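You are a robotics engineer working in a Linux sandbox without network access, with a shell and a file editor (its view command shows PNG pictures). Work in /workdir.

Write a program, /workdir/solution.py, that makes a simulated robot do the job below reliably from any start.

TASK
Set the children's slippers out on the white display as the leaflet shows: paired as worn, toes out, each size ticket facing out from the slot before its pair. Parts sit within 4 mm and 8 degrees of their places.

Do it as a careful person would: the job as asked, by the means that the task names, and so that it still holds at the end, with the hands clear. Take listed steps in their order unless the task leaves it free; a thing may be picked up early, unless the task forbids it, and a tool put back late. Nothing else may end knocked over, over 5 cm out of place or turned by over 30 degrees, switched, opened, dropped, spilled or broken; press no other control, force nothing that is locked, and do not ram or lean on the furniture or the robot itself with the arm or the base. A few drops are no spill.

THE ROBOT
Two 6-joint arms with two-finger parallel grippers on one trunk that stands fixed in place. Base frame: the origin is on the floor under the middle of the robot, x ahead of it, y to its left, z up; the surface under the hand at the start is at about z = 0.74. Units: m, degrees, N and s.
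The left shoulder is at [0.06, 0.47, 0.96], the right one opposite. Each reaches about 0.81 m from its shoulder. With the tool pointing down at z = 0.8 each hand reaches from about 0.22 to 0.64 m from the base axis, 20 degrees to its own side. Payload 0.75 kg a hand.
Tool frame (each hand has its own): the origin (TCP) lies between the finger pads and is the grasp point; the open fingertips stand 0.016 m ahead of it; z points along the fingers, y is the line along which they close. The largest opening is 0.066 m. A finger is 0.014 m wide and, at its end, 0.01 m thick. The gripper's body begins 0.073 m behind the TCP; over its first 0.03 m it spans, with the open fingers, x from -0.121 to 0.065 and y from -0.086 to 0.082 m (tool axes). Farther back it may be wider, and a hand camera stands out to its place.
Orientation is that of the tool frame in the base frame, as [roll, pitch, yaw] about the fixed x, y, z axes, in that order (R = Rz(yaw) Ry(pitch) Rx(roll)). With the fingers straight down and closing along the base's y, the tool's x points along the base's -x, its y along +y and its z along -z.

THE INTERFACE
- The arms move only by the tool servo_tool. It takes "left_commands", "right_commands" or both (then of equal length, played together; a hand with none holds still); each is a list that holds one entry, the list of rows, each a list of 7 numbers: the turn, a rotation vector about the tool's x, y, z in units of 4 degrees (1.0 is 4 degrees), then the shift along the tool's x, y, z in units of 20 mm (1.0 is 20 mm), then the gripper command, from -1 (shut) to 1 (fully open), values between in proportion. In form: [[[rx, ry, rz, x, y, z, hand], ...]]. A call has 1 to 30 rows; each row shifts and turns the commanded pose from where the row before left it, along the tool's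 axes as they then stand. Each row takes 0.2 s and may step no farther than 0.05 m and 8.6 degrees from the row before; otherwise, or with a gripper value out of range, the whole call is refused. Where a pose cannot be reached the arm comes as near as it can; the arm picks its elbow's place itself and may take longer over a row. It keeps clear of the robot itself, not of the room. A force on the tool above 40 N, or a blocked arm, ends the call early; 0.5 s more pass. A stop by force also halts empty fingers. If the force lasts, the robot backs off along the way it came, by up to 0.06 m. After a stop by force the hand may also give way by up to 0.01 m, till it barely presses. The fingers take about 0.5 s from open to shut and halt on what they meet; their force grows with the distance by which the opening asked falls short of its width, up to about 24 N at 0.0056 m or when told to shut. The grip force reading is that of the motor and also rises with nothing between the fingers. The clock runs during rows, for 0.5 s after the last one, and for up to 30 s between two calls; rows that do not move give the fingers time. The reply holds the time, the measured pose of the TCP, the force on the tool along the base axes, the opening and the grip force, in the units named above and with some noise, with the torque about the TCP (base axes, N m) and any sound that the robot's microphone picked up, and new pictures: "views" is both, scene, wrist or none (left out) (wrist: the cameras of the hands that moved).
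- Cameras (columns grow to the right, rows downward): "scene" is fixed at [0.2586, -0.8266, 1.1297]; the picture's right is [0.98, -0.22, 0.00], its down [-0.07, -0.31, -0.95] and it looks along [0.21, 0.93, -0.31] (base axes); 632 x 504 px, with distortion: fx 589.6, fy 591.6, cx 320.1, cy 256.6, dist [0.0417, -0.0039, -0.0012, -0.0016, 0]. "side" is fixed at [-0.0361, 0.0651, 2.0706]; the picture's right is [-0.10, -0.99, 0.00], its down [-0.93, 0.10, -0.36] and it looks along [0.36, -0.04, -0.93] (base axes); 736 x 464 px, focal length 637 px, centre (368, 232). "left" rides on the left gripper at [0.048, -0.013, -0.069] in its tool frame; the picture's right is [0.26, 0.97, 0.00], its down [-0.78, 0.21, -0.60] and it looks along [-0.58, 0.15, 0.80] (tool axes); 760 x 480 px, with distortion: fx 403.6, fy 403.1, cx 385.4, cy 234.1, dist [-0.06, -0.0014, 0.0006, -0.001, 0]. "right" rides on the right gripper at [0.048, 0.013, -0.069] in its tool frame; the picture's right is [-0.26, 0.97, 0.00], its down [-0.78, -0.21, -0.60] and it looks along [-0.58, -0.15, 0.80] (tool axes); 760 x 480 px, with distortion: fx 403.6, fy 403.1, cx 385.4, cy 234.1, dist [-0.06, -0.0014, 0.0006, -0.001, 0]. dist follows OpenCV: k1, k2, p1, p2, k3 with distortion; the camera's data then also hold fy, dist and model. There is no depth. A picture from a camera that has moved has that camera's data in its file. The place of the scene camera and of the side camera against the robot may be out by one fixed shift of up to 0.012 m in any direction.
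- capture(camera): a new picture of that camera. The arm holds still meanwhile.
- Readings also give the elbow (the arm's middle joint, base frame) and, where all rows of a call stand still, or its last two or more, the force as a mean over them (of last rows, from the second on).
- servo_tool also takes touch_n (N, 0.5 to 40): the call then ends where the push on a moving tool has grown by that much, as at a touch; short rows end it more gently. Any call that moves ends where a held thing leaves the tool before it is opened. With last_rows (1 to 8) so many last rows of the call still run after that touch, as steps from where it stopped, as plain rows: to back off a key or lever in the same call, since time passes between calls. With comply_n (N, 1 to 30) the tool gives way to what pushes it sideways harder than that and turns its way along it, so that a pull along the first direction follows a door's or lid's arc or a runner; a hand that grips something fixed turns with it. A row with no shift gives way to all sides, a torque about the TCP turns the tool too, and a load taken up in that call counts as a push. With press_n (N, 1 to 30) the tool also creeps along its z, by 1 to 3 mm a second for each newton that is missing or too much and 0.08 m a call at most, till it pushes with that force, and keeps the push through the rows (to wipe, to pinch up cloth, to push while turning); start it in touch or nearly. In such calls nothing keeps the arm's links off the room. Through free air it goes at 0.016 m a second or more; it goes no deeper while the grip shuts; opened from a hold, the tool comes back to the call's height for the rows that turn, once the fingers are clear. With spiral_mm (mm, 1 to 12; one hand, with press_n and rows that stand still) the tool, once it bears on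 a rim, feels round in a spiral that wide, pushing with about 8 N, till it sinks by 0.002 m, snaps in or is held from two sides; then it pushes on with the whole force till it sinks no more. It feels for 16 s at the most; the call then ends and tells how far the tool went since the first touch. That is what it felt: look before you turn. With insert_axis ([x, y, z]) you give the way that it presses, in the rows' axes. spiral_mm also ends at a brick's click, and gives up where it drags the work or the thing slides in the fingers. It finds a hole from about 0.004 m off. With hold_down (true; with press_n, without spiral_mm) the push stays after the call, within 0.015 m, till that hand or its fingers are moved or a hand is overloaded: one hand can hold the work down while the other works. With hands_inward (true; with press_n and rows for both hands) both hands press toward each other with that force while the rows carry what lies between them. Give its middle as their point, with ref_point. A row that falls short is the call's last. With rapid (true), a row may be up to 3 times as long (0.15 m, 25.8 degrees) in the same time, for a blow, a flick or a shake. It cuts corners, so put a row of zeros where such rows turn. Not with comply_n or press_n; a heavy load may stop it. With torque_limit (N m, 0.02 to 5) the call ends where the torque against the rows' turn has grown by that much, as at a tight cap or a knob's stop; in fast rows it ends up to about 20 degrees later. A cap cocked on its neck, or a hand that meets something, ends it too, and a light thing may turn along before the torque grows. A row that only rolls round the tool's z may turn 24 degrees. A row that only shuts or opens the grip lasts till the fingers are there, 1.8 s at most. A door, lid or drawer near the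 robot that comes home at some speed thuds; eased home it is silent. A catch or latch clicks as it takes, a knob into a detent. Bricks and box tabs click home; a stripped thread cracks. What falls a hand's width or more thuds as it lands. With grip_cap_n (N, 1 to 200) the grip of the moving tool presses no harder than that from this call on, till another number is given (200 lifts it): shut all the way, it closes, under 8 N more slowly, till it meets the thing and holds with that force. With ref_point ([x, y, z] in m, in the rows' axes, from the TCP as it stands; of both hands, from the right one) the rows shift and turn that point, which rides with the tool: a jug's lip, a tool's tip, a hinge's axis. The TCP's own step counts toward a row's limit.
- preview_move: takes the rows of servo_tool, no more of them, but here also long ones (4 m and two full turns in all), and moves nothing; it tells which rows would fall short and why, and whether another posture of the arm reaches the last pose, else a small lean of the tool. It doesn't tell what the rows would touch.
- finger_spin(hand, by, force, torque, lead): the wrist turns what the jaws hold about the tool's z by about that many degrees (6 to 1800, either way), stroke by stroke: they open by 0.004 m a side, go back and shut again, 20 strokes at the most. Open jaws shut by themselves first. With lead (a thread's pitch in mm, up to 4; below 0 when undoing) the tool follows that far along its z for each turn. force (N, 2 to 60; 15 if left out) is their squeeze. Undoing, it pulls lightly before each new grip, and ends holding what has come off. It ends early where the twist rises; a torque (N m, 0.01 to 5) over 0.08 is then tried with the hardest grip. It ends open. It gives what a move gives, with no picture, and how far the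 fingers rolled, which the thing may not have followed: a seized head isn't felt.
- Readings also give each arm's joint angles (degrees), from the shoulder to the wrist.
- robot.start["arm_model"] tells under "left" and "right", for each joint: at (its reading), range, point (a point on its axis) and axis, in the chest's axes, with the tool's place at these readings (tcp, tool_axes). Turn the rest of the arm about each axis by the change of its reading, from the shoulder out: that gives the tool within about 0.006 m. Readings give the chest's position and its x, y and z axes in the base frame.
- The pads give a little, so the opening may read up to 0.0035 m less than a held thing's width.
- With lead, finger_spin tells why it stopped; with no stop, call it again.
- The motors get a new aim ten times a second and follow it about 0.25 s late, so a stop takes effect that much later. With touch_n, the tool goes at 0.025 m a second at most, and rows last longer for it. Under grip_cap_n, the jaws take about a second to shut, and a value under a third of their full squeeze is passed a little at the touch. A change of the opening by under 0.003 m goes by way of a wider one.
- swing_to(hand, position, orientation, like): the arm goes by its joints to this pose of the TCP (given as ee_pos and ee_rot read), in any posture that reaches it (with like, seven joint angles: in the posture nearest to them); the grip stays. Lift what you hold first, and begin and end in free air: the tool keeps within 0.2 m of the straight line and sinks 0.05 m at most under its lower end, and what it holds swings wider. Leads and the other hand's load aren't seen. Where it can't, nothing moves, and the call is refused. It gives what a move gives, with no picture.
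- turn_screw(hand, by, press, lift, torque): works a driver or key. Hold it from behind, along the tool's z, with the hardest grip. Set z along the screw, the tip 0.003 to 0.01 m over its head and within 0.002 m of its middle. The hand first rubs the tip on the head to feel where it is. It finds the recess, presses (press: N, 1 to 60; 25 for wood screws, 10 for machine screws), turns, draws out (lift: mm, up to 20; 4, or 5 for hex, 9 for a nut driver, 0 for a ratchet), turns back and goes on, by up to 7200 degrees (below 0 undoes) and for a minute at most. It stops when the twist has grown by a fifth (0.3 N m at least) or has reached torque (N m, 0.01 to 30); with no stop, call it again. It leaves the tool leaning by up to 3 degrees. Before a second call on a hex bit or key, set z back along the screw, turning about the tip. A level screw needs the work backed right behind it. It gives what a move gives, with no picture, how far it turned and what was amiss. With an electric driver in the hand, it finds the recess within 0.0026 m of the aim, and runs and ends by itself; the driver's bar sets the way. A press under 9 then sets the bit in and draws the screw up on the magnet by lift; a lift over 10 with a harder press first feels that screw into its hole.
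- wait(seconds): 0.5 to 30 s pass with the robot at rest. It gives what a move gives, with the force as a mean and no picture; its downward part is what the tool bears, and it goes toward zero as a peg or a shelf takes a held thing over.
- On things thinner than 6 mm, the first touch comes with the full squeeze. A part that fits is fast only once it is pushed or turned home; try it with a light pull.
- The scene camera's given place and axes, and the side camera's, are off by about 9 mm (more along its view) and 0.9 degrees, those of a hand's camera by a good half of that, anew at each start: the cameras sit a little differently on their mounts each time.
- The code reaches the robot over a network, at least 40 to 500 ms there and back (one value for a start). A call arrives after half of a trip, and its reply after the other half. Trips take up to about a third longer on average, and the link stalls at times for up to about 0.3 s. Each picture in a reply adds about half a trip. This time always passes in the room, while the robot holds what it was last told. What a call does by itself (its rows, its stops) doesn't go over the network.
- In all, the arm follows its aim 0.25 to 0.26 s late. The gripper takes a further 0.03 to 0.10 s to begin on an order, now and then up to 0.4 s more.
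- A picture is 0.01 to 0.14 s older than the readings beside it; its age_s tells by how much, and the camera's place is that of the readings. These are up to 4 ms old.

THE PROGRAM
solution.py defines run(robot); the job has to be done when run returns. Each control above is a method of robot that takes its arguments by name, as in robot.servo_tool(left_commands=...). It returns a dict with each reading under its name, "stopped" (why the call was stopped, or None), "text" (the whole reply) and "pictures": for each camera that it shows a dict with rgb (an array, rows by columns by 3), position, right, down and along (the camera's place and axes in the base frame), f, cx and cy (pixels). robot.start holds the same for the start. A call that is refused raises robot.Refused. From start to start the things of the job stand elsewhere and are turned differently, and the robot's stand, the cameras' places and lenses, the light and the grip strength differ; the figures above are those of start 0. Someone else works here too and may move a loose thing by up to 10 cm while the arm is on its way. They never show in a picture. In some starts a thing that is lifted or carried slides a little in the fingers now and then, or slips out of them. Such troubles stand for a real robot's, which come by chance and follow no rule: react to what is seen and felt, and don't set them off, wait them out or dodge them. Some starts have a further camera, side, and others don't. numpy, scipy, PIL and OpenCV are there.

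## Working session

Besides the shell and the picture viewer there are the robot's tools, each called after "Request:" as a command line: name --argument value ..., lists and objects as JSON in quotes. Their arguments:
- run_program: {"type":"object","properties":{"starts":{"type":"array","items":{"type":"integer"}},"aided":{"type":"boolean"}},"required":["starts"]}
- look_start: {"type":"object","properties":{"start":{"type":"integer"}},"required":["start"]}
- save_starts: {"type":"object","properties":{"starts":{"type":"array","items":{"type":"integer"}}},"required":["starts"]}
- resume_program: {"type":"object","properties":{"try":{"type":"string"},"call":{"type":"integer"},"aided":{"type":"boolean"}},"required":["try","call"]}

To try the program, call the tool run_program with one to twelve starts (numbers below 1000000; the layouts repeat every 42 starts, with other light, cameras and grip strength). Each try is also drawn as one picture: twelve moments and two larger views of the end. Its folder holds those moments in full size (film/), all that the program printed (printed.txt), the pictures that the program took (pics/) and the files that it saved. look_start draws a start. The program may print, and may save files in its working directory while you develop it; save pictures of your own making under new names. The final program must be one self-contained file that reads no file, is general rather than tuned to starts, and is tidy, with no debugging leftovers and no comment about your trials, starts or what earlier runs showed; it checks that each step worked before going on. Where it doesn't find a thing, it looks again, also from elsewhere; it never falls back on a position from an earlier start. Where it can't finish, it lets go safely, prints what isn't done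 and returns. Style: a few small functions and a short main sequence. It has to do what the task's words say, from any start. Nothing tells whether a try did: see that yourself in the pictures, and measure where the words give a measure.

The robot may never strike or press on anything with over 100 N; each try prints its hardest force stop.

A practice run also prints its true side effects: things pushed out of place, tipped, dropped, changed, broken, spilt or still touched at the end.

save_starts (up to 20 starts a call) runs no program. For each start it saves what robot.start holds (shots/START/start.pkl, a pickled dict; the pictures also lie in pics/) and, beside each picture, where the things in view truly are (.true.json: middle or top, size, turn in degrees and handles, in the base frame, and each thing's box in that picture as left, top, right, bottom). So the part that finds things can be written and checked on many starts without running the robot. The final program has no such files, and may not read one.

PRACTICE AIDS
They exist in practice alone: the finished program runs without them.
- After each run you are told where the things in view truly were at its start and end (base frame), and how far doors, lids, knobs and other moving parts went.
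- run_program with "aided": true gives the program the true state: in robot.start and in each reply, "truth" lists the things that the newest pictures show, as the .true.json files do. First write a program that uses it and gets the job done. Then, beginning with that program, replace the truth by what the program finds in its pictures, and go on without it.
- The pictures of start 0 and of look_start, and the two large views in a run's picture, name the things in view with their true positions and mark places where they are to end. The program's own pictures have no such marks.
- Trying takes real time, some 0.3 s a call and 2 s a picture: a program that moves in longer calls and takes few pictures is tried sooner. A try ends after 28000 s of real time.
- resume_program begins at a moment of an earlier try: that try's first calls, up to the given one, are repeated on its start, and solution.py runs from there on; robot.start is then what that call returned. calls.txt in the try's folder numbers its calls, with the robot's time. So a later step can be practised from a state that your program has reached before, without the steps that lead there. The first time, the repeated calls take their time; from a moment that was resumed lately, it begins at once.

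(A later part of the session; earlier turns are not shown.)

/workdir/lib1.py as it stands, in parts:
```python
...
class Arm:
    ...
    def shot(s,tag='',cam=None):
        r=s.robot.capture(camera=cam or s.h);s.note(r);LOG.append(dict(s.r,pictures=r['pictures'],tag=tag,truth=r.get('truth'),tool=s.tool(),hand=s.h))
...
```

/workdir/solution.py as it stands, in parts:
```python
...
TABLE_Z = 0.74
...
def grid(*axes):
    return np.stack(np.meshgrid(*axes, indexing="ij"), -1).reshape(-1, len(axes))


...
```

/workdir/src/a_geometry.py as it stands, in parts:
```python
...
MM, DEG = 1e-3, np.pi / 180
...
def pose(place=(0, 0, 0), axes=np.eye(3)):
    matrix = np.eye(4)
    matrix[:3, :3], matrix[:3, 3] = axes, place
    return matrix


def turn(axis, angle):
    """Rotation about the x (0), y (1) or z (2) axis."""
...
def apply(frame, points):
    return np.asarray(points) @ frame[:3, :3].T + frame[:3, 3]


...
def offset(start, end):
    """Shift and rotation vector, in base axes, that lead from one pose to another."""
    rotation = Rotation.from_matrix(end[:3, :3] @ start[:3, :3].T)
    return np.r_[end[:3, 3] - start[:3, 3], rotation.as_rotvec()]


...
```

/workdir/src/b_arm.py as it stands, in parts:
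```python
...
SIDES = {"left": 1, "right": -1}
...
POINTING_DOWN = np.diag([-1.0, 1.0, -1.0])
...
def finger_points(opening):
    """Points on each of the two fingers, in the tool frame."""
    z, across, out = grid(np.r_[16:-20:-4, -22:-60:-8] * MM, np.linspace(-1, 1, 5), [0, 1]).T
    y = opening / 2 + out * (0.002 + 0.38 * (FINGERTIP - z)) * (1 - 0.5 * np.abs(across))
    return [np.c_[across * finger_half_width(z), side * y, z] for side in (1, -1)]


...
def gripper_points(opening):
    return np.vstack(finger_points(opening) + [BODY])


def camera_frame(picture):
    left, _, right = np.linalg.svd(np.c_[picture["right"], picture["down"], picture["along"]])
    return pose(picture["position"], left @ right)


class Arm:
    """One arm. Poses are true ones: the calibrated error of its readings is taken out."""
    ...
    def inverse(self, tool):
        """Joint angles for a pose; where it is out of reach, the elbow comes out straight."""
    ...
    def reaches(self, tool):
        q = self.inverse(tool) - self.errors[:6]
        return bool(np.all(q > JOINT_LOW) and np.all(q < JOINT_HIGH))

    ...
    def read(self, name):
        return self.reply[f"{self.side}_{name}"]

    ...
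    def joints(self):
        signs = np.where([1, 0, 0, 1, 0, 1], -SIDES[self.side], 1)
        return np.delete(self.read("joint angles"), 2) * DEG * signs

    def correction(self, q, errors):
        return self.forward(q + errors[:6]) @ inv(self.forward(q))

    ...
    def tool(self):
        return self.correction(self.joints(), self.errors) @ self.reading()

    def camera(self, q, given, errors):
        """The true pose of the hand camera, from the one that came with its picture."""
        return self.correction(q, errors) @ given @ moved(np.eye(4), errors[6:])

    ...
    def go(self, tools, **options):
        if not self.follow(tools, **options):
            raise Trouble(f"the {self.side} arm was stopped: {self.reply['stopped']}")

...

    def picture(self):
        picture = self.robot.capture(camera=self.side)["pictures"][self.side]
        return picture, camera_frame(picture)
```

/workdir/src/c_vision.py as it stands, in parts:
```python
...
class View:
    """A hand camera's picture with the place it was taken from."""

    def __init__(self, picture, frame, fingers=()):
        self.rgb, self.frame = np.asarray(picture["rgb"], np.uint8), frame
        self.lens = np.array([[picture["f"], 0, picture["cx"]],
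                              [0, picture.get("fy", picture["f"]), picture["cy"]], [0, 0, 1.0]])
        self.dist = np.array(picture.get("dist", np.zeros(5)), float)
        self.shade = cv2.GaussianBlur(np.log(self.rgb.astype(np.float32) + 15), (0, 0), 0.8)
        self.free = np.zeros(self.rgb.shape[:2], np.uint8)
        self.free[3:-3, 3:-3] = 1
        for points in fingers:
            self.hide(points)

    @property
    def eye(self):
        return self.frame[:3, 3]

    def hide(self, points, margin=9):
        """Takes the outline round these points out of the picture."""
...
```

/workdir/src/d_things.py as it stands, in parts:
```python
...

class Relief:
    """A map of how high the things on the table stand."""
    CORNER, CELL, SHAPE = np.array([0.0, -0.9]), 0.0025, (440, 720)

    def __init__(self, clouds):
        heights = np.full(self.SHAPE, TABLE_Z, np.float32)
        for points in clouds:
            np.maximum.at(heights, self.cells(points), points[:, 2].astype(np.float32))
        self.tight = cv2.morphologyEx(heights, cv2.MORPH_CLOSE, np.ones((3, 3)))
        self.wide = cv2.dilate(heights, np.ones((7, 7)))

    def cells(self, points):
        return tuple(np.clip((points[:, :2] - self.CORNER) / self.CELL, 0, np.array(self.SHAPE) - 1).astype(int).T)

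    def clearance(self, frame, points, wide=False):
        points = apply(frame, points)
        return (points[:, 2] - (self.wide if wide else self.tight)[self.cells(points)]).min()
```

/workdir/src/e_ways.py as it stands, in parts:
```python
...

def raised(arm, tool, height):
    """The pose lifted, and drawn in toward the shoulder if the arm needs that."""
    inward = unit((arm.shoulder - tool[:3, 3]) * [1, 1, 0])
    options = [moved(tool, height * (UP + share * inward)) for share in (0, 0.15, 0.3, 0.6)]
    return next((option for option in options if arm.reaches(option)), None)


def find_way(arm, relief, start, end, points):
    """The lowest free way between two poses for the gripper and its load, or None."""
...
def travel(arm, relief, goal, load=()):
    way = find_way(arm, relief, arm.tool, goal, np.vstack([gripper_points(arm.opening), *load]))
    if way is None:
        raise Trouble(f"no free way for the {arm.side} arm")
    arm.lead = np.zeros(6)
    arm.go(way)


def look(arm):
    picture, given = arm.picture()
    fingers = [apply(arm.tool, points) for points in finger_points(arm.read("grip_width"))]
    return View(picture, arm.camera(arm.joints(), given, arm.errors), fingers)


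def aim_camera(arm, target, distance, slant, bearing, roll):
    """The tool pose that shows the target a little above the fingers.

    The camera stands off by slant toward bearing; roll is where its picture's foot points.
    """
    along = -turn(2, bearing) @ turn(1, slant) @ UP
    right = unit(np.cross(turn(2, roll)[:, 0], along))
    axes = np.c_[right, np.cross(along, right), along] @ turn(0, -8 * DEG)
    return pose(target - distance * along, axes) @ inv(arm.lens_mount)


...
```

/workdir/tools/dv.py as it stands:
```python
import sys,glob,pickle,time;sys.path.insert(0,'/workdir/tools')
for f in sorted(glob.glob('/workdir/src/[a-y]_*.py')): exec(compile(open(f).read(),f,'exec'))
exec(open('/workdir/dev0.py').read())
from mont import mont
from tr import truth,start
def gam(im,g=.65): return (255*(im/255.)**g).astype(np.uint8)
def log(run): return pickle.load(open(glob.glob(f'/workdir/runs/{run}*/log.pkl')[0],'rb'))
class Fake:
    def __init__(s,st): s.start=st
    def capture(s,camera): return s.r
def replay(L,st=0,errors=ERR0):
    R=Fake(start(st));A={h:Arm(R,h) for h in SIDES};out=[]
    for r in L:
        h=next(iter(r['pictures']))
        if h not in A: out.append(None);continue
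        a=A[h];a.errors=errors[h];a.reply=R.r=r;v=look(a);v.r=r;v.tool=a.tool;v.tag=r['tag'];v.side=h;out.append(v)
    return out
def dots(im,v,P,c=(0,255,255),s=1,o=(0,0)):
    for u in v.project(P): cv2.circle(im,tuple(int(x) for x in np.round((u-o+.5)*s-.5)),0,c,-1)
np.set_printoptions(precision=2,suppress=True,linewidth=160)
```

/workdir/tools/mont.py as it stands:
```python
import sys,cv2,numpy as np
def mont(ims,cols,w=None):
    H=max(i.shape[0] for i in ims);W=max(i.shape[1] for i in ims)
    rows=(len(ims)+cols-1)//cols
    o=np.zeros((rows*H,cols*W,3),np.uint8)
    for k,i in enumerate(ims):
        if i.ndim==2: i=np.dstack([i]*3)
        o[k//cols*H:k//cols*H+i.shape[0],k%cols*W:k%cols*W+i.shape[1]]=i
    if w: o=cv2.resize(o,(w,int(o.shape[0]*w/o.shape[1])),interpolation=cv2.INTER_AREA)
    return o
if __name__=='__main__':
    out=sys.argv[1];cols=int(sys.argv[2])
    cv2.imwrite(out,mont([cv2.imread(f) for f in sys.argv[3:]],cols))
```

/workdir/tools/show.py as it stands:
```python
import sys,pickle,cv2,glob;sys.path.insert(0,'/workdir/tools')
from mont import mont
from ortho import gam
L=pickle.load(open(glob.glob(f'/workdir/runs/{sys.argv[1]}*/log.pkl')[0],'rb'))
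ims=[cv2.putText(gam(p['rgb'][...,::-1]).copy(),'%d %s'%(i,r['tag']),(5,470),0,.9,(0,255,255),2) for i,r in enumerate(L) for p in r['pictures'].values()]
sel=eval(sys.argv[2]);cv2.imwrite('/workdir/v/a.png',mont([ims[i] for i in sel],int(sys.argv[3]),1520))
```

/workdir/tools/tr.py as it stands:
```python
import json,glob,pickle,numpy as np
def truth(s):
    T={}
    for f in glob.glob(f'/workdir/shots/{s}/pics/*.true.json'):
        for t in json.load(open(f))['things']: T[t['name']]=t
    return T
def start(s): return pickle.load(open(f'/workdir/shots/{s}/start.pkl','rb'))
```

View /workdir/start0/pics/000_side.png

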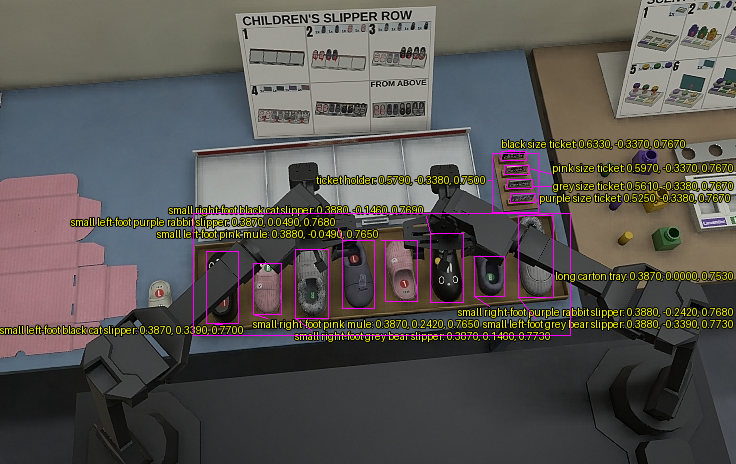

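```bash
cd /workdir; cat tools/sfm.py | head -120; cat tools/shape.py | head -30; python3 tools/show.py 007 "range(0,152,8)" 5; ls runs/007_start0 | head; sed -n 1,60p runs/007_start0/solution.py 2>/dev/null | tail -30
```

```text
import sys,pickle,numpy as np,cv2,time
sys.path.insert(0,'/workdir/tools');sys.path.insert(0,'/workdir')
from cam import *
from scipy.spatial.transform import Rotation as Rot
import scipy.sparse as sp
from scipy.sparse.linalg import spsolve
def views(run,cams=('left','right')):
    L=pickle.load(open(f'/workdir/runs/{run}/log.pkl','rb'));V=[]
    for r in L:
        for c,p in r['pictures'].items():
            if c in cams: V.append(dict(p,cam=c,r={k:v for k,v in r.items() if k!='pictures'},T0=Tof(p)))
    return V
def fingermask(V,c):
    g=np.array([cv2.cvtColor(v['rgb'],cv2.COLOR_RGB2GRAY) for v in V if v['cam']==c])
    m=(np.percentile(g,85,axis=0)<55).astype(np.uint8)
    return cv2.dilate(m,np.ones((13,13)))==0
def norm(v,uv): return cv2.undistortPoints(np.array(uv,float).reshape(-1,1,2),Kof(v),Dof(v)).reshape(-1,2)
def tracks(V,nn=14):
    sift=cv2.SIFT_create(1500,contrastThreshold=0.015);M={c:fingermask(V,c) for c in set(v['cam'] for v in V)}
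    for v in V:
        g=cv2.cvtColor(v['rgb'],cv2.COLOR_RGB2GRAY);g=(255*(g/255.)**0.7).astype(np.uint8)
        k,d=sift.detectAndCompute(g,M[v['cam']].astype(np.uint8)*255);v['uv']=np.array([p.pt for p in k])-0.25;d=np.sqrt(d/d.sum(1,keepdims=True));v['d']=d;v['n']=norm(v,v['uv'])
        T=v['T0'];v['at']=T[:3,3]+T[:3,2]*min(.4,(T[2,3]-.77)/max(.2,-T[2,2]))
    pairs=set()
    for i,v in enumerate(V):
        c=[np.linalg.norm(v['at']-w['at'])+np.linalg.norm(v['T0'][:3,3]-w['T0'][:3,3]) for w in V]
        pairs|={(min(i,j),max(i,j)) for j in np.argsort(c)[1:nn+1]}
    E=[]
    for i,j in pairs:
        a,b=V[i],V[j];S=a['d']@b['d'].T;k=S.argmax(1);s=np.partition(S,-2,axis=1)
        ok=(np.sqrt(2-2*s[:,-1].clip(0,1))<0.8*np.sqrt(2-2*s[:,-2].clip(0,1)))&(S.argmax(0)[k]==np.arange(len(k)))
        ia=np.nonzero(ok)[0];ib=k[ia]
        if len(ia)<12: continue
        pa,da=ray(a,a['uv'][ia],a['T0']);pb,db=ray(b,b['uv'][ib],b['T0']);n=np.cross(da,db);dist=np.abs(n@(pb-pa))/(np.linalg.norm(n,axis=1)+1e-9)
        ia,ib=ia[dist<0.05],ib[dist<0.05]
        if len(ia)<12: continue
        e,m=cv2.findEssentialMat(a['n'][ia],b['n'][ib],np.eye(3),cv2.RANSAC,0.999,1.2/403)
        if m is None or m.sum()<12: continue
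        m=m.ravel()>0;E.append((m.sum(),i,j,ia[m],ib[m]))
    par={};mem={}
    def find(x):
        while par.setdefault(x,x)!=x: x=par[x]
        return x
    for _,i,j,ia,ib in sorted(E,key=lambda e:-e[0]):
        for a,b in zip(ia,ib):
            x,y=find((i,a)),find((j,b))
            if x==y: continue
            mx,my=mem.get(x,{x[0]:x[1]}),mem.get(y,{y[0]:y[1]})
            if set(mx)&set(my): continue
            par[y]=x;mem[x]={**mx,**my};mem.pop(y,None)
    return [m for m in mem.values() if len(m)>=3]
def skew(v):
    S=np.zeros(v.shape[:-1]+(3,3));S[...,0,1]=-v[...,2];S[...,0,2]=v[...,1];S[...,1,0]=v[...,2];S[...,1,2]=-v[...,0];S[...,2,0]=-v[...,1];S[...,2,1]=v[...,0];return S
def triang(Ts,ci,pi,n,w=None):
    d=np.einsum('nij,nj->ni',Ts[ci,:3,:3],np.c_[n,np.ones(len(n))]);d/=np.linalg.norm(d,axis=1,keepdims=True)
    M=np.eye(3)-d[:,:,None]*d[:,None,:]
    if w is not None: M=M*w[:,None,None]
    A=np.zeros((pi.max()+1,3,3));b=np.zeros((pi.max()+1,3));np.add.at(A,pi,M);np.add.at(b,pi,np.einsum('nij,nj->ni',M,Ts[ci,:3,3]))
    return np.linalg.solve(A+1e-9*np.eye(3),b[...,None])[...,0]
def ba(Ts,T0,X,ci,pi,n,scales,sp_=0.01,sr=0.06):
    nc=len(Ts);npt=len(X)
    for sc in scales:
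        R=Ts[ci,:3,:3];D=X[pi]-Ts[ci,:3,3];Q=np.einsum('nji,nj->ni',R,D);z=np.maximum(Q[:,2],.02)
        r=(Q[:,:2]/z[:,None]-n)*403;e=np.linalg.norm(r,axis=1);w=1/(1+(e/sc)**2)/max(sc,.5)*(Q[:,2]>.03);w=np.sqrt(w)/np.sqrt(max(sc,.5))
        P=np.zeros((len(n),2,3));P[:,0,0]=P[:,1,1]=403/z;P[:,:,2]=-403*Q[:,:2]/z[:,None]**2
        Jx=P@R.transpose(0,2,1)*w[:,None,None];Jc=np.concatenate([-Jx,Jx@skew(D)],2);r=r*w[:,None]
        rows=np.arange(2*len(n)).reshape(-1,2,1)
        A=sp.csr_matrix((Jc.ravel(),(np.broadcast_to(rows,Jc.shape).ravel(),np.broadcast_to(ci[:,None,None]*6+np.arange(6),Jc.shape).ravel())),(2*len(n),6*nc))
        B=sp.csr_matrix((Jx.ravel(),(np.broadcast_to(rows,Jx.shape).ravel(),np.broadcast_to(pi[:,None,None]*3+np.arange(3),Jx.shape).ravel())),(2*len(n),3*npt))
        H=np.zeros((npt,3,3));np.add.at(H,pi,Jx.transpose(0,2,1)@Jx);Hi=sp.bsr_matrix((np.linalg.inv(H+np.eye(3)*100),np.arange(npt),np.arange(npt+1))).tocsr()
        pr=np.c_[Ts[:,:3,3]-T0[:,:3,3],Rot.from_matrix(Ts[:,:3,:3]@T0[:,:3,:3].transpose(0,2,1)).as_rotvec()].ravel();pw=np.tile([sp_**-2]*3+[sr**-2]*3,nc)
        W=A.T@B;gb=B.T@r.ravel();S=(A.T@A-W@Hi@W.T).toarray()+np.diag(pw)
        dc=-np.linalg.solve(S,A.T@r.ravel()+pw*pr-W@(Hi@gb));dx=-Hi@(gb+W.T@dc);dc=dc.reshape(-1,6)
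        Ts[:,:3,3]+=dc[:,:3];Ts[:,:3,:3]=Rot.from_rotvec(dc[:,3:]).as_matrix()@Ts[:,:3,:3];X+=dx.reshape(-1,3)
    return e
def solve(V):
    tr=tracks(V)
    ci=np.array([i for t in tr for i in t]);pi=np.array([k for k,t in enumerate(tr) for i in t]);n=np.array([V[i]['n'][a] for t in tr for i,a in t.items()])
    T0=np.array([v['T0'] for v in V]);Ts=T0.copy()
    for sc in ([30,30,20,20,10,10],[10,5,5,3,3,2],[3,2,2,1,1,1,1,.7,.7,.7]):
        X=triang(Ts,ci,pi,n);e=ba(Ts,T0,X,ci,pi,n,sc);print(len(tr),len(n),np.median(e),(e<1.5).mean())
    for i,v in enumerate(V):
        v['T']=Ts[i];v['nin']=int((e[ci==i]<1.5).sum());v['nall']=int((ci==i).sum());del v['d']
    good=np.bincount(pi,e<1)>=4
    return X[good]
if __name__=='__main__':
    V=views(sys.argv[1]);X=solve(V);pickle.dump((V,X),open(f'/workdir/sfm_{sys.argv[1][:3]}.pkl','wb'))
    print([(v['nin'],v['nall']) for v in V])
import sys,pickle;sys.path.insert(0,'/workdir/tools')
exec(open('/workdir/src/a_geometry.py').read());exec(open('/workdir/src/c_vision.py').read())
from hull import frames,KINDS,loadcal,gam,mont
TB=np.array([-1,-.7,-.35,0,.35,.7,1]);TH=np.array([-1,-.75,-.4,-.24,-.12,.15,.5,.8,1])
def rings(p,side,n=45,m=28):
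    L,z0,p1,p2,c=p[:5];b=p[5:12];g=p[12:21]
    t=-np.cos(np.linspace(.03,np.pi-.03,n))[:,None];phi=np.linspace(0,2*np.pi,m,endpoint=False)+np.pi/m
    e=2/np.interp(t,[-.3,0],[p1,p2]);s=np.sin(phi);e=np.where(s>0,e,.45)
    a=(1-t*t)**.42*PchipInterpolator(TB,b)(t);h=z0+(1-t*t)**.3*(PchipInterpolator(TH,g)(t)-z0)
    y=a*np.sign(np.cos(phi))*np.abs(np.cos(phi))**e+side*c*(t-.3)*np.abs(t-.3)*(t>.3);z=z0+np.where(s>0,h-z0,-z0)*np.abs(s)**e
    return np.dstack([t*L/2+0*y,y,z])*MM
P0={'pink':[139,9,3,2.5,0, 26,27,26,27,30,32,31, 18,18,22,32,41,38,33,32,30],
 'purple':[150,9,3.2,2.5,0, 29,29,28,30,33,35,34, 52,50,44,44,47,43,39,38,36],
 'black':[161,12,3,2.5,0, 30,30,29,31,35,37,36, 55,51,45,46,50,47,44,43,40],
 'grey':[172,12,5,2.7,0, 36,35,31,33,37,38,37, 75,65,54,55,57,53,46,44,42]}
def load():
    V,X=loadcal('/workdir/true_007.pkl');out=[]
    for v in V:
        w=View(v,v['Tb']);w.free&=v['m'].astype(np.uint8);out.append(w)
    return out
def occluded(P,eye,others):
    """rough test against the tray rim and the other slippers' boxes"""
    d=eye-P;top=P+d*((.767-P[:,2])/d[:,2])[:,None]
    bad=(P[:,2]<.767)&((abs(top[:,0]-.3875)>.091)|(abs(top[:,1])>.393))
    for T,p in others:
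        for s in np.arange(.01,.1,.008):
            Q=apply(inv(T),P+unit(d)*s)/MM;t=Q[:,0]/(p[0]/2);ok=abs(t)<1;t=t.clip(-.999,.999)
            bad|=ok&((abs(Q[:,1])/((1-t*t)**.42*np.interp(t,TB,p[5:12])+2))**2.7+(np.maximum(Q[:,2]-9,0)/((1-t*t)**.3*np.interp(t,TH,p[12:21])-6))**2.7<1)
    return bad
if __name__=='__main__':
calls.txt
film
film.png
log.pkl
pics
printed.txt
solution.py
        s.robot=robot;s.r=robot.start;s.cmd={h:rd(s.r,h) for h in SH};s.g={h:1 for h in SH};s.log=[];s.keep(s.r,'start')
    def keep(s,r,tag):
        s.log.append(dict(r,tag=tag,cmd={h:T.copy() for h,T in s.cmd.items()}))
    def go(s,h,T,g=None,tag='',step=0.03,**k):
        if g is not None: s.g[h]=g
        rows=rows_to(s.cmd[h],T,s.g[h],step)
        while rows:
            part,rows=rows[:30],rows[30:]
            kk=dict(k) 
            if rows: kk.pop('views',None)
            s.r=s.robot.servo_tool(**{h+'_commands':[part]},**kk)
            if s.r['stopped']: print('STOP',tag,s.r['stopped']);break
        s.cmd[h]=T.copy() if not s.r['stopped'] else rd(s.r,h)
        s.keep(s.r,tag)
        return s.r
    def shot(s,h,tag='',cam=None):
        s.r=s.robot.wait(seconds=0.5)
        r=s.robot.capture(camera=cam or h);s.keep(dict(s.r,pictures=r['pictures']),tag)
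    def look(s,h,T,tag='',g=None):
        if reach(h,T)>0.604: print('far',tag,reach(h,T));return
        s.go(h,T,g,tag);e=err(T,rd(s.r,h))
        if np.abs(e[0]).max()>12 or np.abs(e[1]).max()>3: print('off',tag,e)
        s.shot(h,tag)
    def save(s,name='log.pkl'):
        pickle.dump(s.log,open(name,'wb'))
def Rz(a): c,s=np.cos(a),np.sin(a);return np.array([[c,-s,0],[s,c,0],[0,0,1.]])
def Ry(a): c,s=np.cos(a),np.sin(a);return np.array([[c,0,s],[0,1,0],[-s,0,c]])
SG={'left':np.array([-1,1,1,-1,1,-1.]),'right':np.ones(6)}
LO=np.radians([-175,-104,12,-175,-105,-175]);HI=np.radians([175,70,178,175,126,175])
def qread(r,h): return np.radians(np.delete(r[h+'_joint angles'],2))*SG[h]
```

View /workdir/v/a.png

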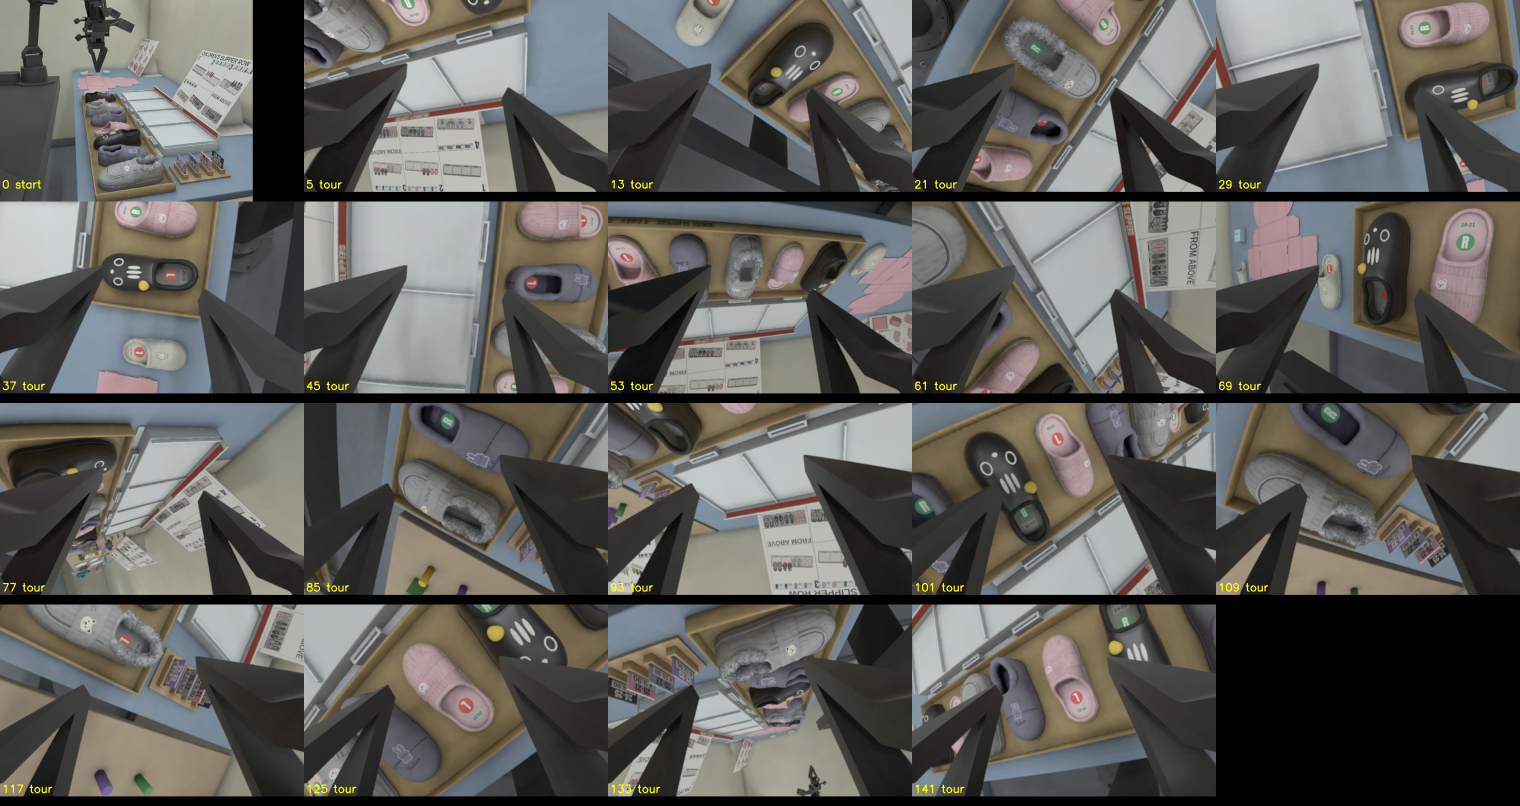

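```bash
cd /workdir; cat > tools/design.py <<'E'
exec(open('/workdir/tools/dv.py').read())
rng=np.random.default_rng(int(sys.argv[1]))
R=Fake(start(0));arm=Arm(R,'right')
print({tuple(np.round(start(s)['chest position'],3)) for s in range(42)})
GP=gripper_points(.066)
def safe(T):
    P=apply(T,GP);return P[:,2].min()>.87 and (P[:,0]<.66+(P[:,2]-.74)/1.73-.03).all() and P[:,0].min()>.17 and P[:,1].max()<.22 and P[:,1].min()>-.62
def mk(c): return aim_camera(arm,np.array([c[0]/100,-c[1]/100,.77]),c[2]/100,c[3]*DEG,c[4]*DEG,c[5]*DEG)
def Jcam(T,cam=True):
    q=arm.inverse(T);f=lambda e:(arm.camera(q,T@arm.lens_mount,e) if cam else arm.correction(q,e)@T)
    return np.array([offset(f(np.zeros(12)),f(np.eye(12)[k]*1e-6))/1e-6 for k in range(12)]).T,f(np.zeros(12))
def G(F):
    p=F[:3,3]-[.5,-.2,.8];M=np.zeros((6,7));M[:3,:3]=M[3:,3:6]=np.eye(3);M[:3,3:6]=np.cross(np.eye(3),p).T;M[:3,6]=p;return M
W=np.diag([1/.0004]*3+[1/(.12*DEG)]*3)
def info(T):
    J,F=Jcam(T);A=W@np.c_[J,-G(F)];return A.T@A
prior=np.diag(np.r_[np.full(6,1/(1.5*DEG)),np.full(3,1/.006),np.full(3,1/(.6*DEG)),np.full(7,1.)]**2)
work=[pose([x,y,.8],turn(2,a*DEG)@turn(1,-p*DEG)@POINTING_DOWN) for x,y,a,p in [(.4,-.3,0,0),(.4,-.3,160,0),(.4,0,0,0),(.4,0,170,0),(.62,-.2,0,35),(.62,0,0,35),(.5,-.1,0,15),(.6,-.35,0,30)]]
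Q=[]
for T in work:
    J,F=Jcam(T,False);Q.append(np.c_[J,-G(F)][:3])
Q=np.vstack(Q)
cost=lambda H:np.sqrt(np.mean(np.diag(Q@inv(H)@Q.T))*3)*1e3
cands=[]
while len(cands)<2500:
    c=(int(rng.choice([42,46,50,55,60])),int(rng.choice([0,10,20,30,35])),int(rng.choice([22,26,30,35,40])),int(rng.choice([10,20,30,35])),int(rng.integers(0,12)*30),int(rng.integers(0,12)*30))
    T=mk(c)
    if arm.reaches(T) and safe(T) and abs(arm.inverse(T)[5])<150*DEG and arm.inverse(T)[4]>25*DEG and abs(arm.inverse(T)[3])<90*DEG: cands.append((c,info(T)))
for roll in range(0,360,30): print(roll,[int(arm.reaches(mk((42,y,d,0,0,roll))) and safe(mk((42,y,d,0,0,roll)))) for d in (26,30) for y in (42,30,18,6,-6)],[int(arm.reaches(mk((60,y,30,s,180,roll))) and safe(mk((60,y,30,s,180,roll)))) for s in (20,30) for y in (36,15,-5)])
fixed=eval(sys.argv[2]);H0=prior+sum(info(mk(c)) for c in fixed);print('fixed',cost(H0))
for n in (6,8,10):
  S=[]
  for it in range(3):
    for k in range(n):
        rest=[s for i,s in enumerate(S) if i!=k];H=H0+sum(s[1] for s in rest);b=min(cands,key=lambda s:cost(H+s[1]))
        if k<len(S): S[k]=b
        else: S.append(b)
  print(n,cost(H0+sum(s[1] for s in S)),[s[0] for s in S])
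for s in S: print(s[0],np.degrees(arm.inverse(mk(s[0]))).round(),mk(s[0])[:3,3])
E
python3 tools/design.py 0 "[(42,42,28,0,0,0),(42,30,28,0,0,0),(42,18,28,0,0,0),(42,6,28,0,0,0)]"
```

```text
{(np.float64(-0.0), np.float64(0.0), np.float64(0.96))}
0 [1, 1, 1, 0, 0, 1, 1, 1, 0, 0] [1, 0, 0, 1, 1, 0]
30 [1, 1, 1, 0, 0, 1, 1, 0, 0, 0] [1, 0, 0, 1, 1, 0]
60 [1, 1, 1, 0, 0, 1, 1, 0, 0, 0] [1, 0, 0, 1, 1, 0]
90 [1, 1, 1, 0, 0, 1, 1, 1, 0, 0] [1, 0, 0, 1, 1, 0]
120 [1, 1, 1, 0, 0, 1, 1, 1, 0, 0] [1, 1, 0, 1, 1, 0]
150 [1, 1, 1, 1, 0, 1, 1, 1, 1, 0] [1, 1, 0, 1, 1, 0]
180 [0, 1, 1, 1, 0, 0, 1, 1, 1, 0] [1, 1, 0, 0, 1, 1]
210 [1, 1, 0, 1, 1, 1, 1, 0, 1, 1] [1, 1, 1, 0, 1, 1]
240 [1, 1, 1, 1, 1, 1, 1, 1, 1, 1] [1, 1, 1, 1, 0, 1]
270 [1, 1, 1, 1, 1, 1, 1, 1, 1, 1] [1, 1, 0, 1, 1, 1]
300 [1, 1, 1, 1, 0, 1, 1, 1, 1, 0] [1, 1, 0, 1, 1, 1]
330 [1, 1, 1, 1, 0, 1, 1, 1, 0, 0] [1, 1, 0, 1, 1, 0]
fixed 10.97296744670918
6 0.49236161331645467 [(42, 35, 26, 35, 60, 180), (60, 10, 26, 35, 300, 210), (50, 0, 30, 35, 150, 180), (46, 10, 26, 35, 240, 150), (42, 35, 30, 35, 210, 270), (46, 0, 26, 35, 150, 300)]
8 0.43290568161736254 [(60, 35, 26, 35, 120, 180), (50, 35, 30, 35, 330, 240), (50, 0, 30, 35, 150, 180), (46, 0, 26, 35, 300, 150), (42, 35, 30, 35, 210, 270), (46, 0, 26, 35, 150, 300), (46, 0, 26, 35, 300, 150), (42, 35, 30, 35, 150, 90)]
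10 0.39439419126734915 [(42, 35, 26, 35, 60, 180), (55, 20, 26, 35, 270, 330), (50, 0, 30, 35, 150, 180), (46, 10, 26, 35, 240, 150), (42, 35, 30, 35, 210, 270), (46, 0, 26, 35, 150, 300), (46, 0, 26, 35, 300, 150), (42, 35, 30, 35, 150, 90), (50, 35, 30, 35, 330, 240), (50, 0, 30, 35, 150, 180)]
(42, 35, 26, 35, 60, 180) [  41.   29.   84.  -32.   81. -149.] [ 0.46 -0.26  0.91]
(55, 20, 26, 35, 270, 330) [  3.  59.  37.  47. 109.  11.] [ 0.56 -0.3   0.91]
(50, 0, 30, 35, 150, 180) [  75.   58.   37.  -61.   84. -124.] [0.39 0.06 0.94]
(46, 10, 26, 35, 240, 150) [ 50.   7. 123. -66.  25. -50.] [ 0.4  -0.18  0.91]
(42, 35, 30, 35, 210, 270) [-27. -15. 147.  61.  66.  -1.] [ 0.31 -0.42  0.94]
(46, 0, 26, 35, 150, 300) [ 62.  43.  53. -12.  68. 110.] [0.38 0.04 0.92]
(46, 0, 26, 35, 300, 150) [  38.   38.   63.    9.   62. -130.] [ 0.5  -0.08  0.92]
(42, 35, 30, 35, 150, 90) [ 61.  15. 110. -41.  91. -17.] [ 0.32 -0.28  0.94]
(50, 35, 30, 35, 330, 240) [ -8.  59.  26.  43. 110. 116.] [ 0.6  -0.42  0.95]
(50, 0, 30, 35, 150, 180) [  75.   58.   37.  -61.   84. -124.] [0.39 0.06 0.94]
```

```bash
cd /workdir; sed -i 's/rng.choice(\[10,20,30,35\])/rng.choice([15,25,30])/; s/rng.choice(\[22,26,30,35,40\])/rng.choice([26,30,34,38])/; s/rng.choice(\[42,46,50,55,60\])/rng.choice([42,46,50,55])/; s/for n in (6,8,10)/for n in (6,7)/; /^for roll in range/d' tools/design.py; python3 tools/design.py 1 "[(42,42,28,0,0,0),(42,30,28,0,0,90),(42,18,28,0,0,330),(42,6,28,0,0,270),(60,36,30,30,180,0),(60,15,30,30,180,330),(60,-3,30,30,200,270)]"
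```

```text
{(np.float64(-0.0), np.float64(0.0), np.float64(0.96))}
fixed 1.619977007225113
6 0.4720443920277234 [(46, 30, 26, 30, 210, 150), (42, 35, 26, 30, 300, 210), (50, 10, 26, 30, 120, 180), (55, 35, 26, 30, 270, 330), (42, 0, 26, 30, 180, 120), (42, 20, 26, 30, 0, 150)]
7 0.4484121669528189 [(46, 35, 34, 30, 180, 240), (42, 35, 26, 30, 300, 210), (50, 0, 30, 30, 150, 180), (55, 35, 26, 30, 270, 330), (42, 0, 26, 30, 180, 120), (46, 30, 26, 30, 60, 150), (55, 10, 26, 30, 300, 240)]
(46, 35, 34, 30, 180, 240) [ 10. -36. 150.  44.  27.  72.] [ 0.33 -0.36  0.99]
(42, 35, 26, 30, 300, 210) [-13.  11. 113.  47.  62. 104.] [ 0.46 -0.43  0.92]
(50, 0, 30, 30, 150, 180) [  72.   56.   37.  -56.   83. -126.] [0.4  0.05 0.95]
(55, 35, 26, 30, 270, 330) [ -9.  61.  29.  40. 121.   7.] [ 0.56 -0.44  0.92]
(42, 0, 26, 30, 180, 120) [ 76.  57.  38. -47. 102. -51.] [0.33 0.01 0.92]
(46, 30, 26, 30, 60, 150) [  43.   44.   58.  -36.   97. -128.] [ 0.5  -0.22  0.92]
(55, 10, 26, 30, 300, 240) [ 15.  43.  65.  53.  64. 110.] [ 0.59 -0.18  0.92]
```

```bash
cd /workdir; python3 - <<'E'
import re
s=open('src/e_ways.py').read()
old=s[s.index('def look(arm):'):s.index('def aim_camera')]
new='''def take_shot(arm):
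    return Shot(arm, arm.robot.capture(camera=arm.side)["pictures"][arm.side], arm.joints(), arm.read("grip_width"))


def develop(shot):
    """The view of a shot, placed by the arm's calibration, with the fingers taken out."""
    arm, given = shot.arm, camera_frame(shot.picture)
    view = View(shot.picture, arm.camera(shot.joints, given, arm.errors))
    view.tool = arm.correction(shot.joints, arm.errors) @ given @ inv(arm.lens_mount)
    for finger in finger_points(shot.opening):
        view.hide(apply(view.tool, finger))
    return view


def look(arm):
    return develop(take_shot(arm))


'''
s=s.replace(old,new).replace('def raised(','Shot = namedtuple("Shot", "arm picture joints opening")\n\n\ndef raised(')
open('src/e_ways.py','w').write(s)
s=open('src/b_arm.py').read()
s=s[:s.index('\n    def picture(self):')]
open('src/b_arm.py','w').write(s)
s=open('src/c_vision.py').read()
s=s.replace('def __init__(self, picture, frame, fingers=()):','def __init__(self, picture, frame):').replace('''        for points in fingers:
            self.hide(points)
''','')
open('src/c_vision.py','w').write(s)
s=open('src/d_things.py').read()
s=s.replace('''

class Relief:''','''# What may stand on the table before anything has been seen.
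CLUTTER = np.array([[x, y, np.clip(TABLE_Z + 1.73 * (x - 0.685), 0.82, 1.03)]
                    for x, y in grid(np.arange(0.26, 1.0, 0.005), np.arange(-0.85, 0.85, 0.005))])


class Relief:''')
open('src/d_things.py','w').write(s)
E
cat > src/f_survey.py <<'E'


# ---------------------------------------------------------------- survey and calibration

# For the right arm, mirrored for the left: target x, y and distance in cm, slant, bearing, roll.
SURVEY = [(42, -42, 28, 0, 0, 0), (60, -36, 30, 30, 180, 0), (55, -35, 26, 30, 270, 330), (42, -35, 26, 30, 300, 210),
          (46, -30, 26, 30, 210, 150), (42, -30, 28, 0, 0, 90), (42, -20, 26, 30, 0, 150), (50, -10, 26, 30, 120, 180),
          (42, 0, 26, 30, 180, 120), (60, -15, 30, 30, 180, 330), (42, -18, 28, 0, 0, 330), (42, -6, 28, 0, 0, 270),
          (60, 3, 30, 30, 200, 270)]
ERROR_SPREAD = np.r_[np.full(6, 1.5 * DEG), np.full(3, 0.006), np.full(3, 0.5 * DEG)]


def park(arm, relief):
    travel(arm, relief, pose([0.28, 0.54 * SIDES[arm.side], 1.03], POINTING_DOWN))


def survey(arm):
    """Shots of the table from many postures."""
    relief, mirror, shots = Relief([CLUTTER]), -SIDES[arm.side], []
    for x, y, distance, slant, bearing, roll in SURVEY:
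        target = np.array([x, mirror * y, 77]) / 100
        travel(arm, relief, aim_camera(arm, target, distance / 100, slant * DEG, mirror * bearing * DEG, mirror * roll * DEG))
        arm.go([], rest=2)
        shots.append(take_shot(arm))
    park(arm, relief)
    return shots
E
cat > dev1.py <<'E'


import pickle
LOG=[];TRUTH={}
class Spy:
    def __init__(s,robot): s.robot=robot;s.start=s.last=robot.start;s.Refused=robot.Refused;s.tag='';s.note(s.start);LOG.append(dict(s.start,tag='start'))
    def note(s,r):
        for t in (r.get('truth') or []): TRUTH[t['name']]=t
    def servo_tool(s,**k): s.last=s.robot.servo_tool(**k);return s.last
    def wait(s,**k): s.last=s.robot.wait(**k);return s.last
    def capture(s,**k):
        r=s.robot.capture(**k);s.note(r);LOG.append(dict(s.last,pictures=r['pictures'],truth=r.get('truth'),tag=s.tag));return r
def fmt(e): return np.round(np.r_[e[:3]*1e3,np.degrees(e[3:])],1).tolist()
def save(): pickle.dump(LOG,open('log.pkl','wb'))
E
cat src/[a-f]_*.py dev1.py > solution.py; cat >> solution.py <<'E'
def run(robot):
    import time
    robot=Spy(robot);A=[Arm(robot,h) for h in SIDES];t=time.time()
    try:
        for a in A: park(a,Relief([CLUTTER]))
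        for a in A: survey(a)
    finally: save();print('wall',t,time.time()-t,robot.last['time_s'])
E
python3 - <<'E'
exec(open('/workdir/tools/dv.py').read())
rel=Relief([CLUTTER]);G=gripper_points(.066)
for h in SIDES:
    a=Arm(Fake(start(0)),h);m=-SIDES[h];P=pose([0.28, 0.54 * SIDES[h], 1.03], POINTING_DOWN);T=P;print(a.reaches(P))
    for x,y,d,s,b,r in SURVEY:
        N=aim_camera(a,np.array([x,m*y,77])/100,d/100,s*DEG,m*b*DEG,m*r*DEG);w=find_way(a,rel,T,N,G)
        print(h,a.reaches(N),np.degrees(a.inverse(N)).round(),len(w),round(min(rel.clearance(t,G) for t in w),3));T=N
for s in range(42):
    R=Fake(start(s))
    for h in SIDES:
        a=Arm(R,h);w=find_way(a,rel,a.tool,pose([0.28, 0.54 * SIDES[h], 1.03], POINTING_DOWN),G)
        if w is None or abs(a.tool[1,3])>.2 or a.tool[2,3]<.93: print(s,h,a.tool[:3,3],np.degrees(a.joints()).round(),np.degrees(a.inverse(a.tool)).round(),w and len(w))
E
```

```text
True
left True [ -6.  24.  79.  -3. 105.   9.] 14 0.126
left True [-14.  19.  82.   0.  77.   1.] 9 0.12
left False [  9.  62.  28. -40. 122.  -7.] 16 0.067
left True [  13.   11.  113.  -47.   62. -104.] 28 0.071
left True [-41. -10. 145.  82.  33.  44.] 43 0.029
left True [-37.  21.  84.  22.  93.  65.] 18 0.08
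left True [-36.  49.  40.  10. 104. 131.] 19 0.082
left True [-64.  52.  48.  50.  83. 134.] 12 0.062
left True [-76.  57.  38.  47. 102.  52.] 24 0.064
left True [-32.  29.  69. -11.  70. -44.] 28 0.064
left True [-28.  33.  65. -24.  98. -43.] 9 0.113
left True [ -40.   24.   78.  -25.   60. -106.] 19 0.12
left True [-42.  31.  77. -26.  29. -89.] 9 0.102
True
right True [  6.  24.  80.   3. 105.  -9.] 14 0.124
right True [14. 20. 83. -0. 77. -1.] 9 0.118
right True [ -9.  61.  29.  40. 121.   7.] 16 0.066
right True [-13.  11. 113.  47.  62. 104.] 28 0.069
right True [ 41.  -9. 145. -83.  33. -43.] 43 0.027
right True [ 37.  21.  84. -23.  93. -65.] 18 0.078
right True [  36.   48.   41.  -10.  104. -131.] 19 0.079
right True [  64.   51.   48.  -50.   83. -134.] 12 0.061
right True [ 76.  57.  38. -47. 102. -51.] 24 0.062
right True [32. 29. 69. 11. 70. 44.] 28 0.062
right True [28. 33. 65. 24. 98. 43.] 9 0.111
right True [ 40.  25.  78.  25.  60. 106.] 18 0.117
right True [42. 31. 77. 26. 29. 89.] 9 0.101
2 right [ 0.33 -0.71  1.02] [-41.   2.  95.   0.  84. -40.] [-41.   2.  95.  -0.  84. -41.] 8
3 right [ 0.41 -0.77  0.96] [-41.  23.  77.  -0.  82. -41.] [-41.  23.  77.  -0.  81. -41.] 14
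4 right [ 0.42 -0.76  0.96] [-38.  24.  76.  -0.  82. -38.] [-38.  24.  76.  -0.  82. -38.] 14
5 right [ 0.36 -0.21  1.02] [41.  9. 87.  0. 85. 41.] [41.  9. 87.  0. 85. 41.] 17
6 right [ 0.35 -0.23  1.04] [40.  3. 91.  0. 87. 40.] [40.  3. 91.  0. 87. 39.] 17
7 left [0.42 0.31 1.05] [-24.   7.  82.  -0.  91. -24.] [-24.   7.  83.  -0.  91. -24.] 12
9 right [ 0.33 -0.71  1.05] [-41.   2.  89.   0.  90. -41.] [-41.   2.  89.   0.  91. -41.] 9
12 right [ 0.34 -0.71  1.05] [-41.   2.  89.   0.  91. -41.] [-41.   2.  89.  -0.  91. -41.] 9
13 right [ 0.33 -0.71  1.07] [-41.   2.  85.   0.  95. -41.] [-41.   2.  85.  -0.  95. -41.] 10
15 right [ 0.37 -0.25  1.06] [35.  5. 83.  0. 93. 35.] [35.  5. 83. -0. 93. 35.] 16
16 left [0.35 0.23 1.08] [-40.   5.  80.  -0.  96. -40.] [-40.   5.  80.  -0.  96. -40.] 17
16 right [ 0.34 -0.69  0.99] [-38.   3.  99.   0.  80. -38.] [-38.   3.  99.  -0.  80. -38.] 8
19 right [ 0.3  -0.74  1.07] [-48.   2.  86.  -0.  94. -48.] [-48.   2.  86.  -0.  94. -48.] 10
21 left [0.36 0.27 1.03] [-34.   0.  96.  -0.  85. -34.] [-34.  -0.  96.   0.  85. -34.] 15
22 left [0.37 0.2  1.01] [-41.  10.  86.  -0.  84. -41.] [-41.  10.  86.  -0.  84. -41.] 17
23 right [ 0.28 -0.76  1.05] [-53.   2.  89.   0.  90. -52.] [-52.   2.  89.   0.  90. -52.] 10
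24 left [0.36 0.22 1.04] [-40.   6.  86.  -0.  89. -40.] [-40.   6.  86.  -0.  89. -40.] 17
24 right [ 0.34 -0.69  0.99] [-38.   3. 100.   0.  79. -38.] [-38.   3. 100.   0.  79. -38.] 8
27 left [0.36 0.21 1.02] [-41.   9.  86.   0.  86. -41.] [-41.   9.  86.   0.  86. -41.] 17
27 right [ 0.34 -0.7   0.99] [-40.   3.  99.   0.  80. -40.] [-40.   3.  99.  -0.  80. -40.] 8
28 right [ 0.34 -0.71  1.05] [-40.   2.  90.  -0.  90. -40.] [-40.   2.  90.  -0.  90. -40.] 9
29 right [ 0.38 -0.23  1.06] [36.  8. 81.  0. 92. 36.] [36.  8. 81.  0. 92. 36.] 16
31 right [ 0.3  -0.74  1.05] [-48.   2.  90.  -0.  90. -48.] [-48.   2.  90.  -0.  90. -48.] 9
32 right [ 0.42 -0.22  1.  ] [35. 16. 81.  0. 84. 34.] [35. 16. 81. -0. 84. 34.] 15
33 left [0.36 0.22 1.04] [-40.   6.  86.   0.  89. -40.] [-40.   6.  86.   0.  89. -40.] 17
34 right [ 0.33 -0.71  1.05] [-41.   2.  90.  -0.  90. -41.] [-41.   2.  90.  -0.  90. -41.] 9
36 right [ 0.41 -0.77  0.96] [-41.  24.  76.  -0.  82. -40.] [-41.  24.  76.  -0.  82. -40.] 14
38 left [0.41 0.22 1.01] [-36.  14.  81.  -0.  85. -36.] [-36.  14.  81.  -0.  85. -36.] 16
39 right [ 0.33 -0.71  1.07] [-41.   2.  85.  -0.  94. -41.] [-41.   2.  86.  -0.  94. -41.] 10
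40 left [0.41 0.3  1.01] [-27.   7.  92.  -0.  82. -27.] [-27.   7.  92.   0.  82. -27.] 13
40 right [ 0.38 -0.64  1.03] [-29.   2.  94.   0.  86. -29.] [-29.   2.  94.   0.  86. -28.] 8
```

```bash
cd /workdir; sed -i 's/(55, -35, 26, 30, 270, 330)/(53, -35, 26, 26, 270, 330)/' src/f_survey.py solution.py
```

```text
(no output)
```

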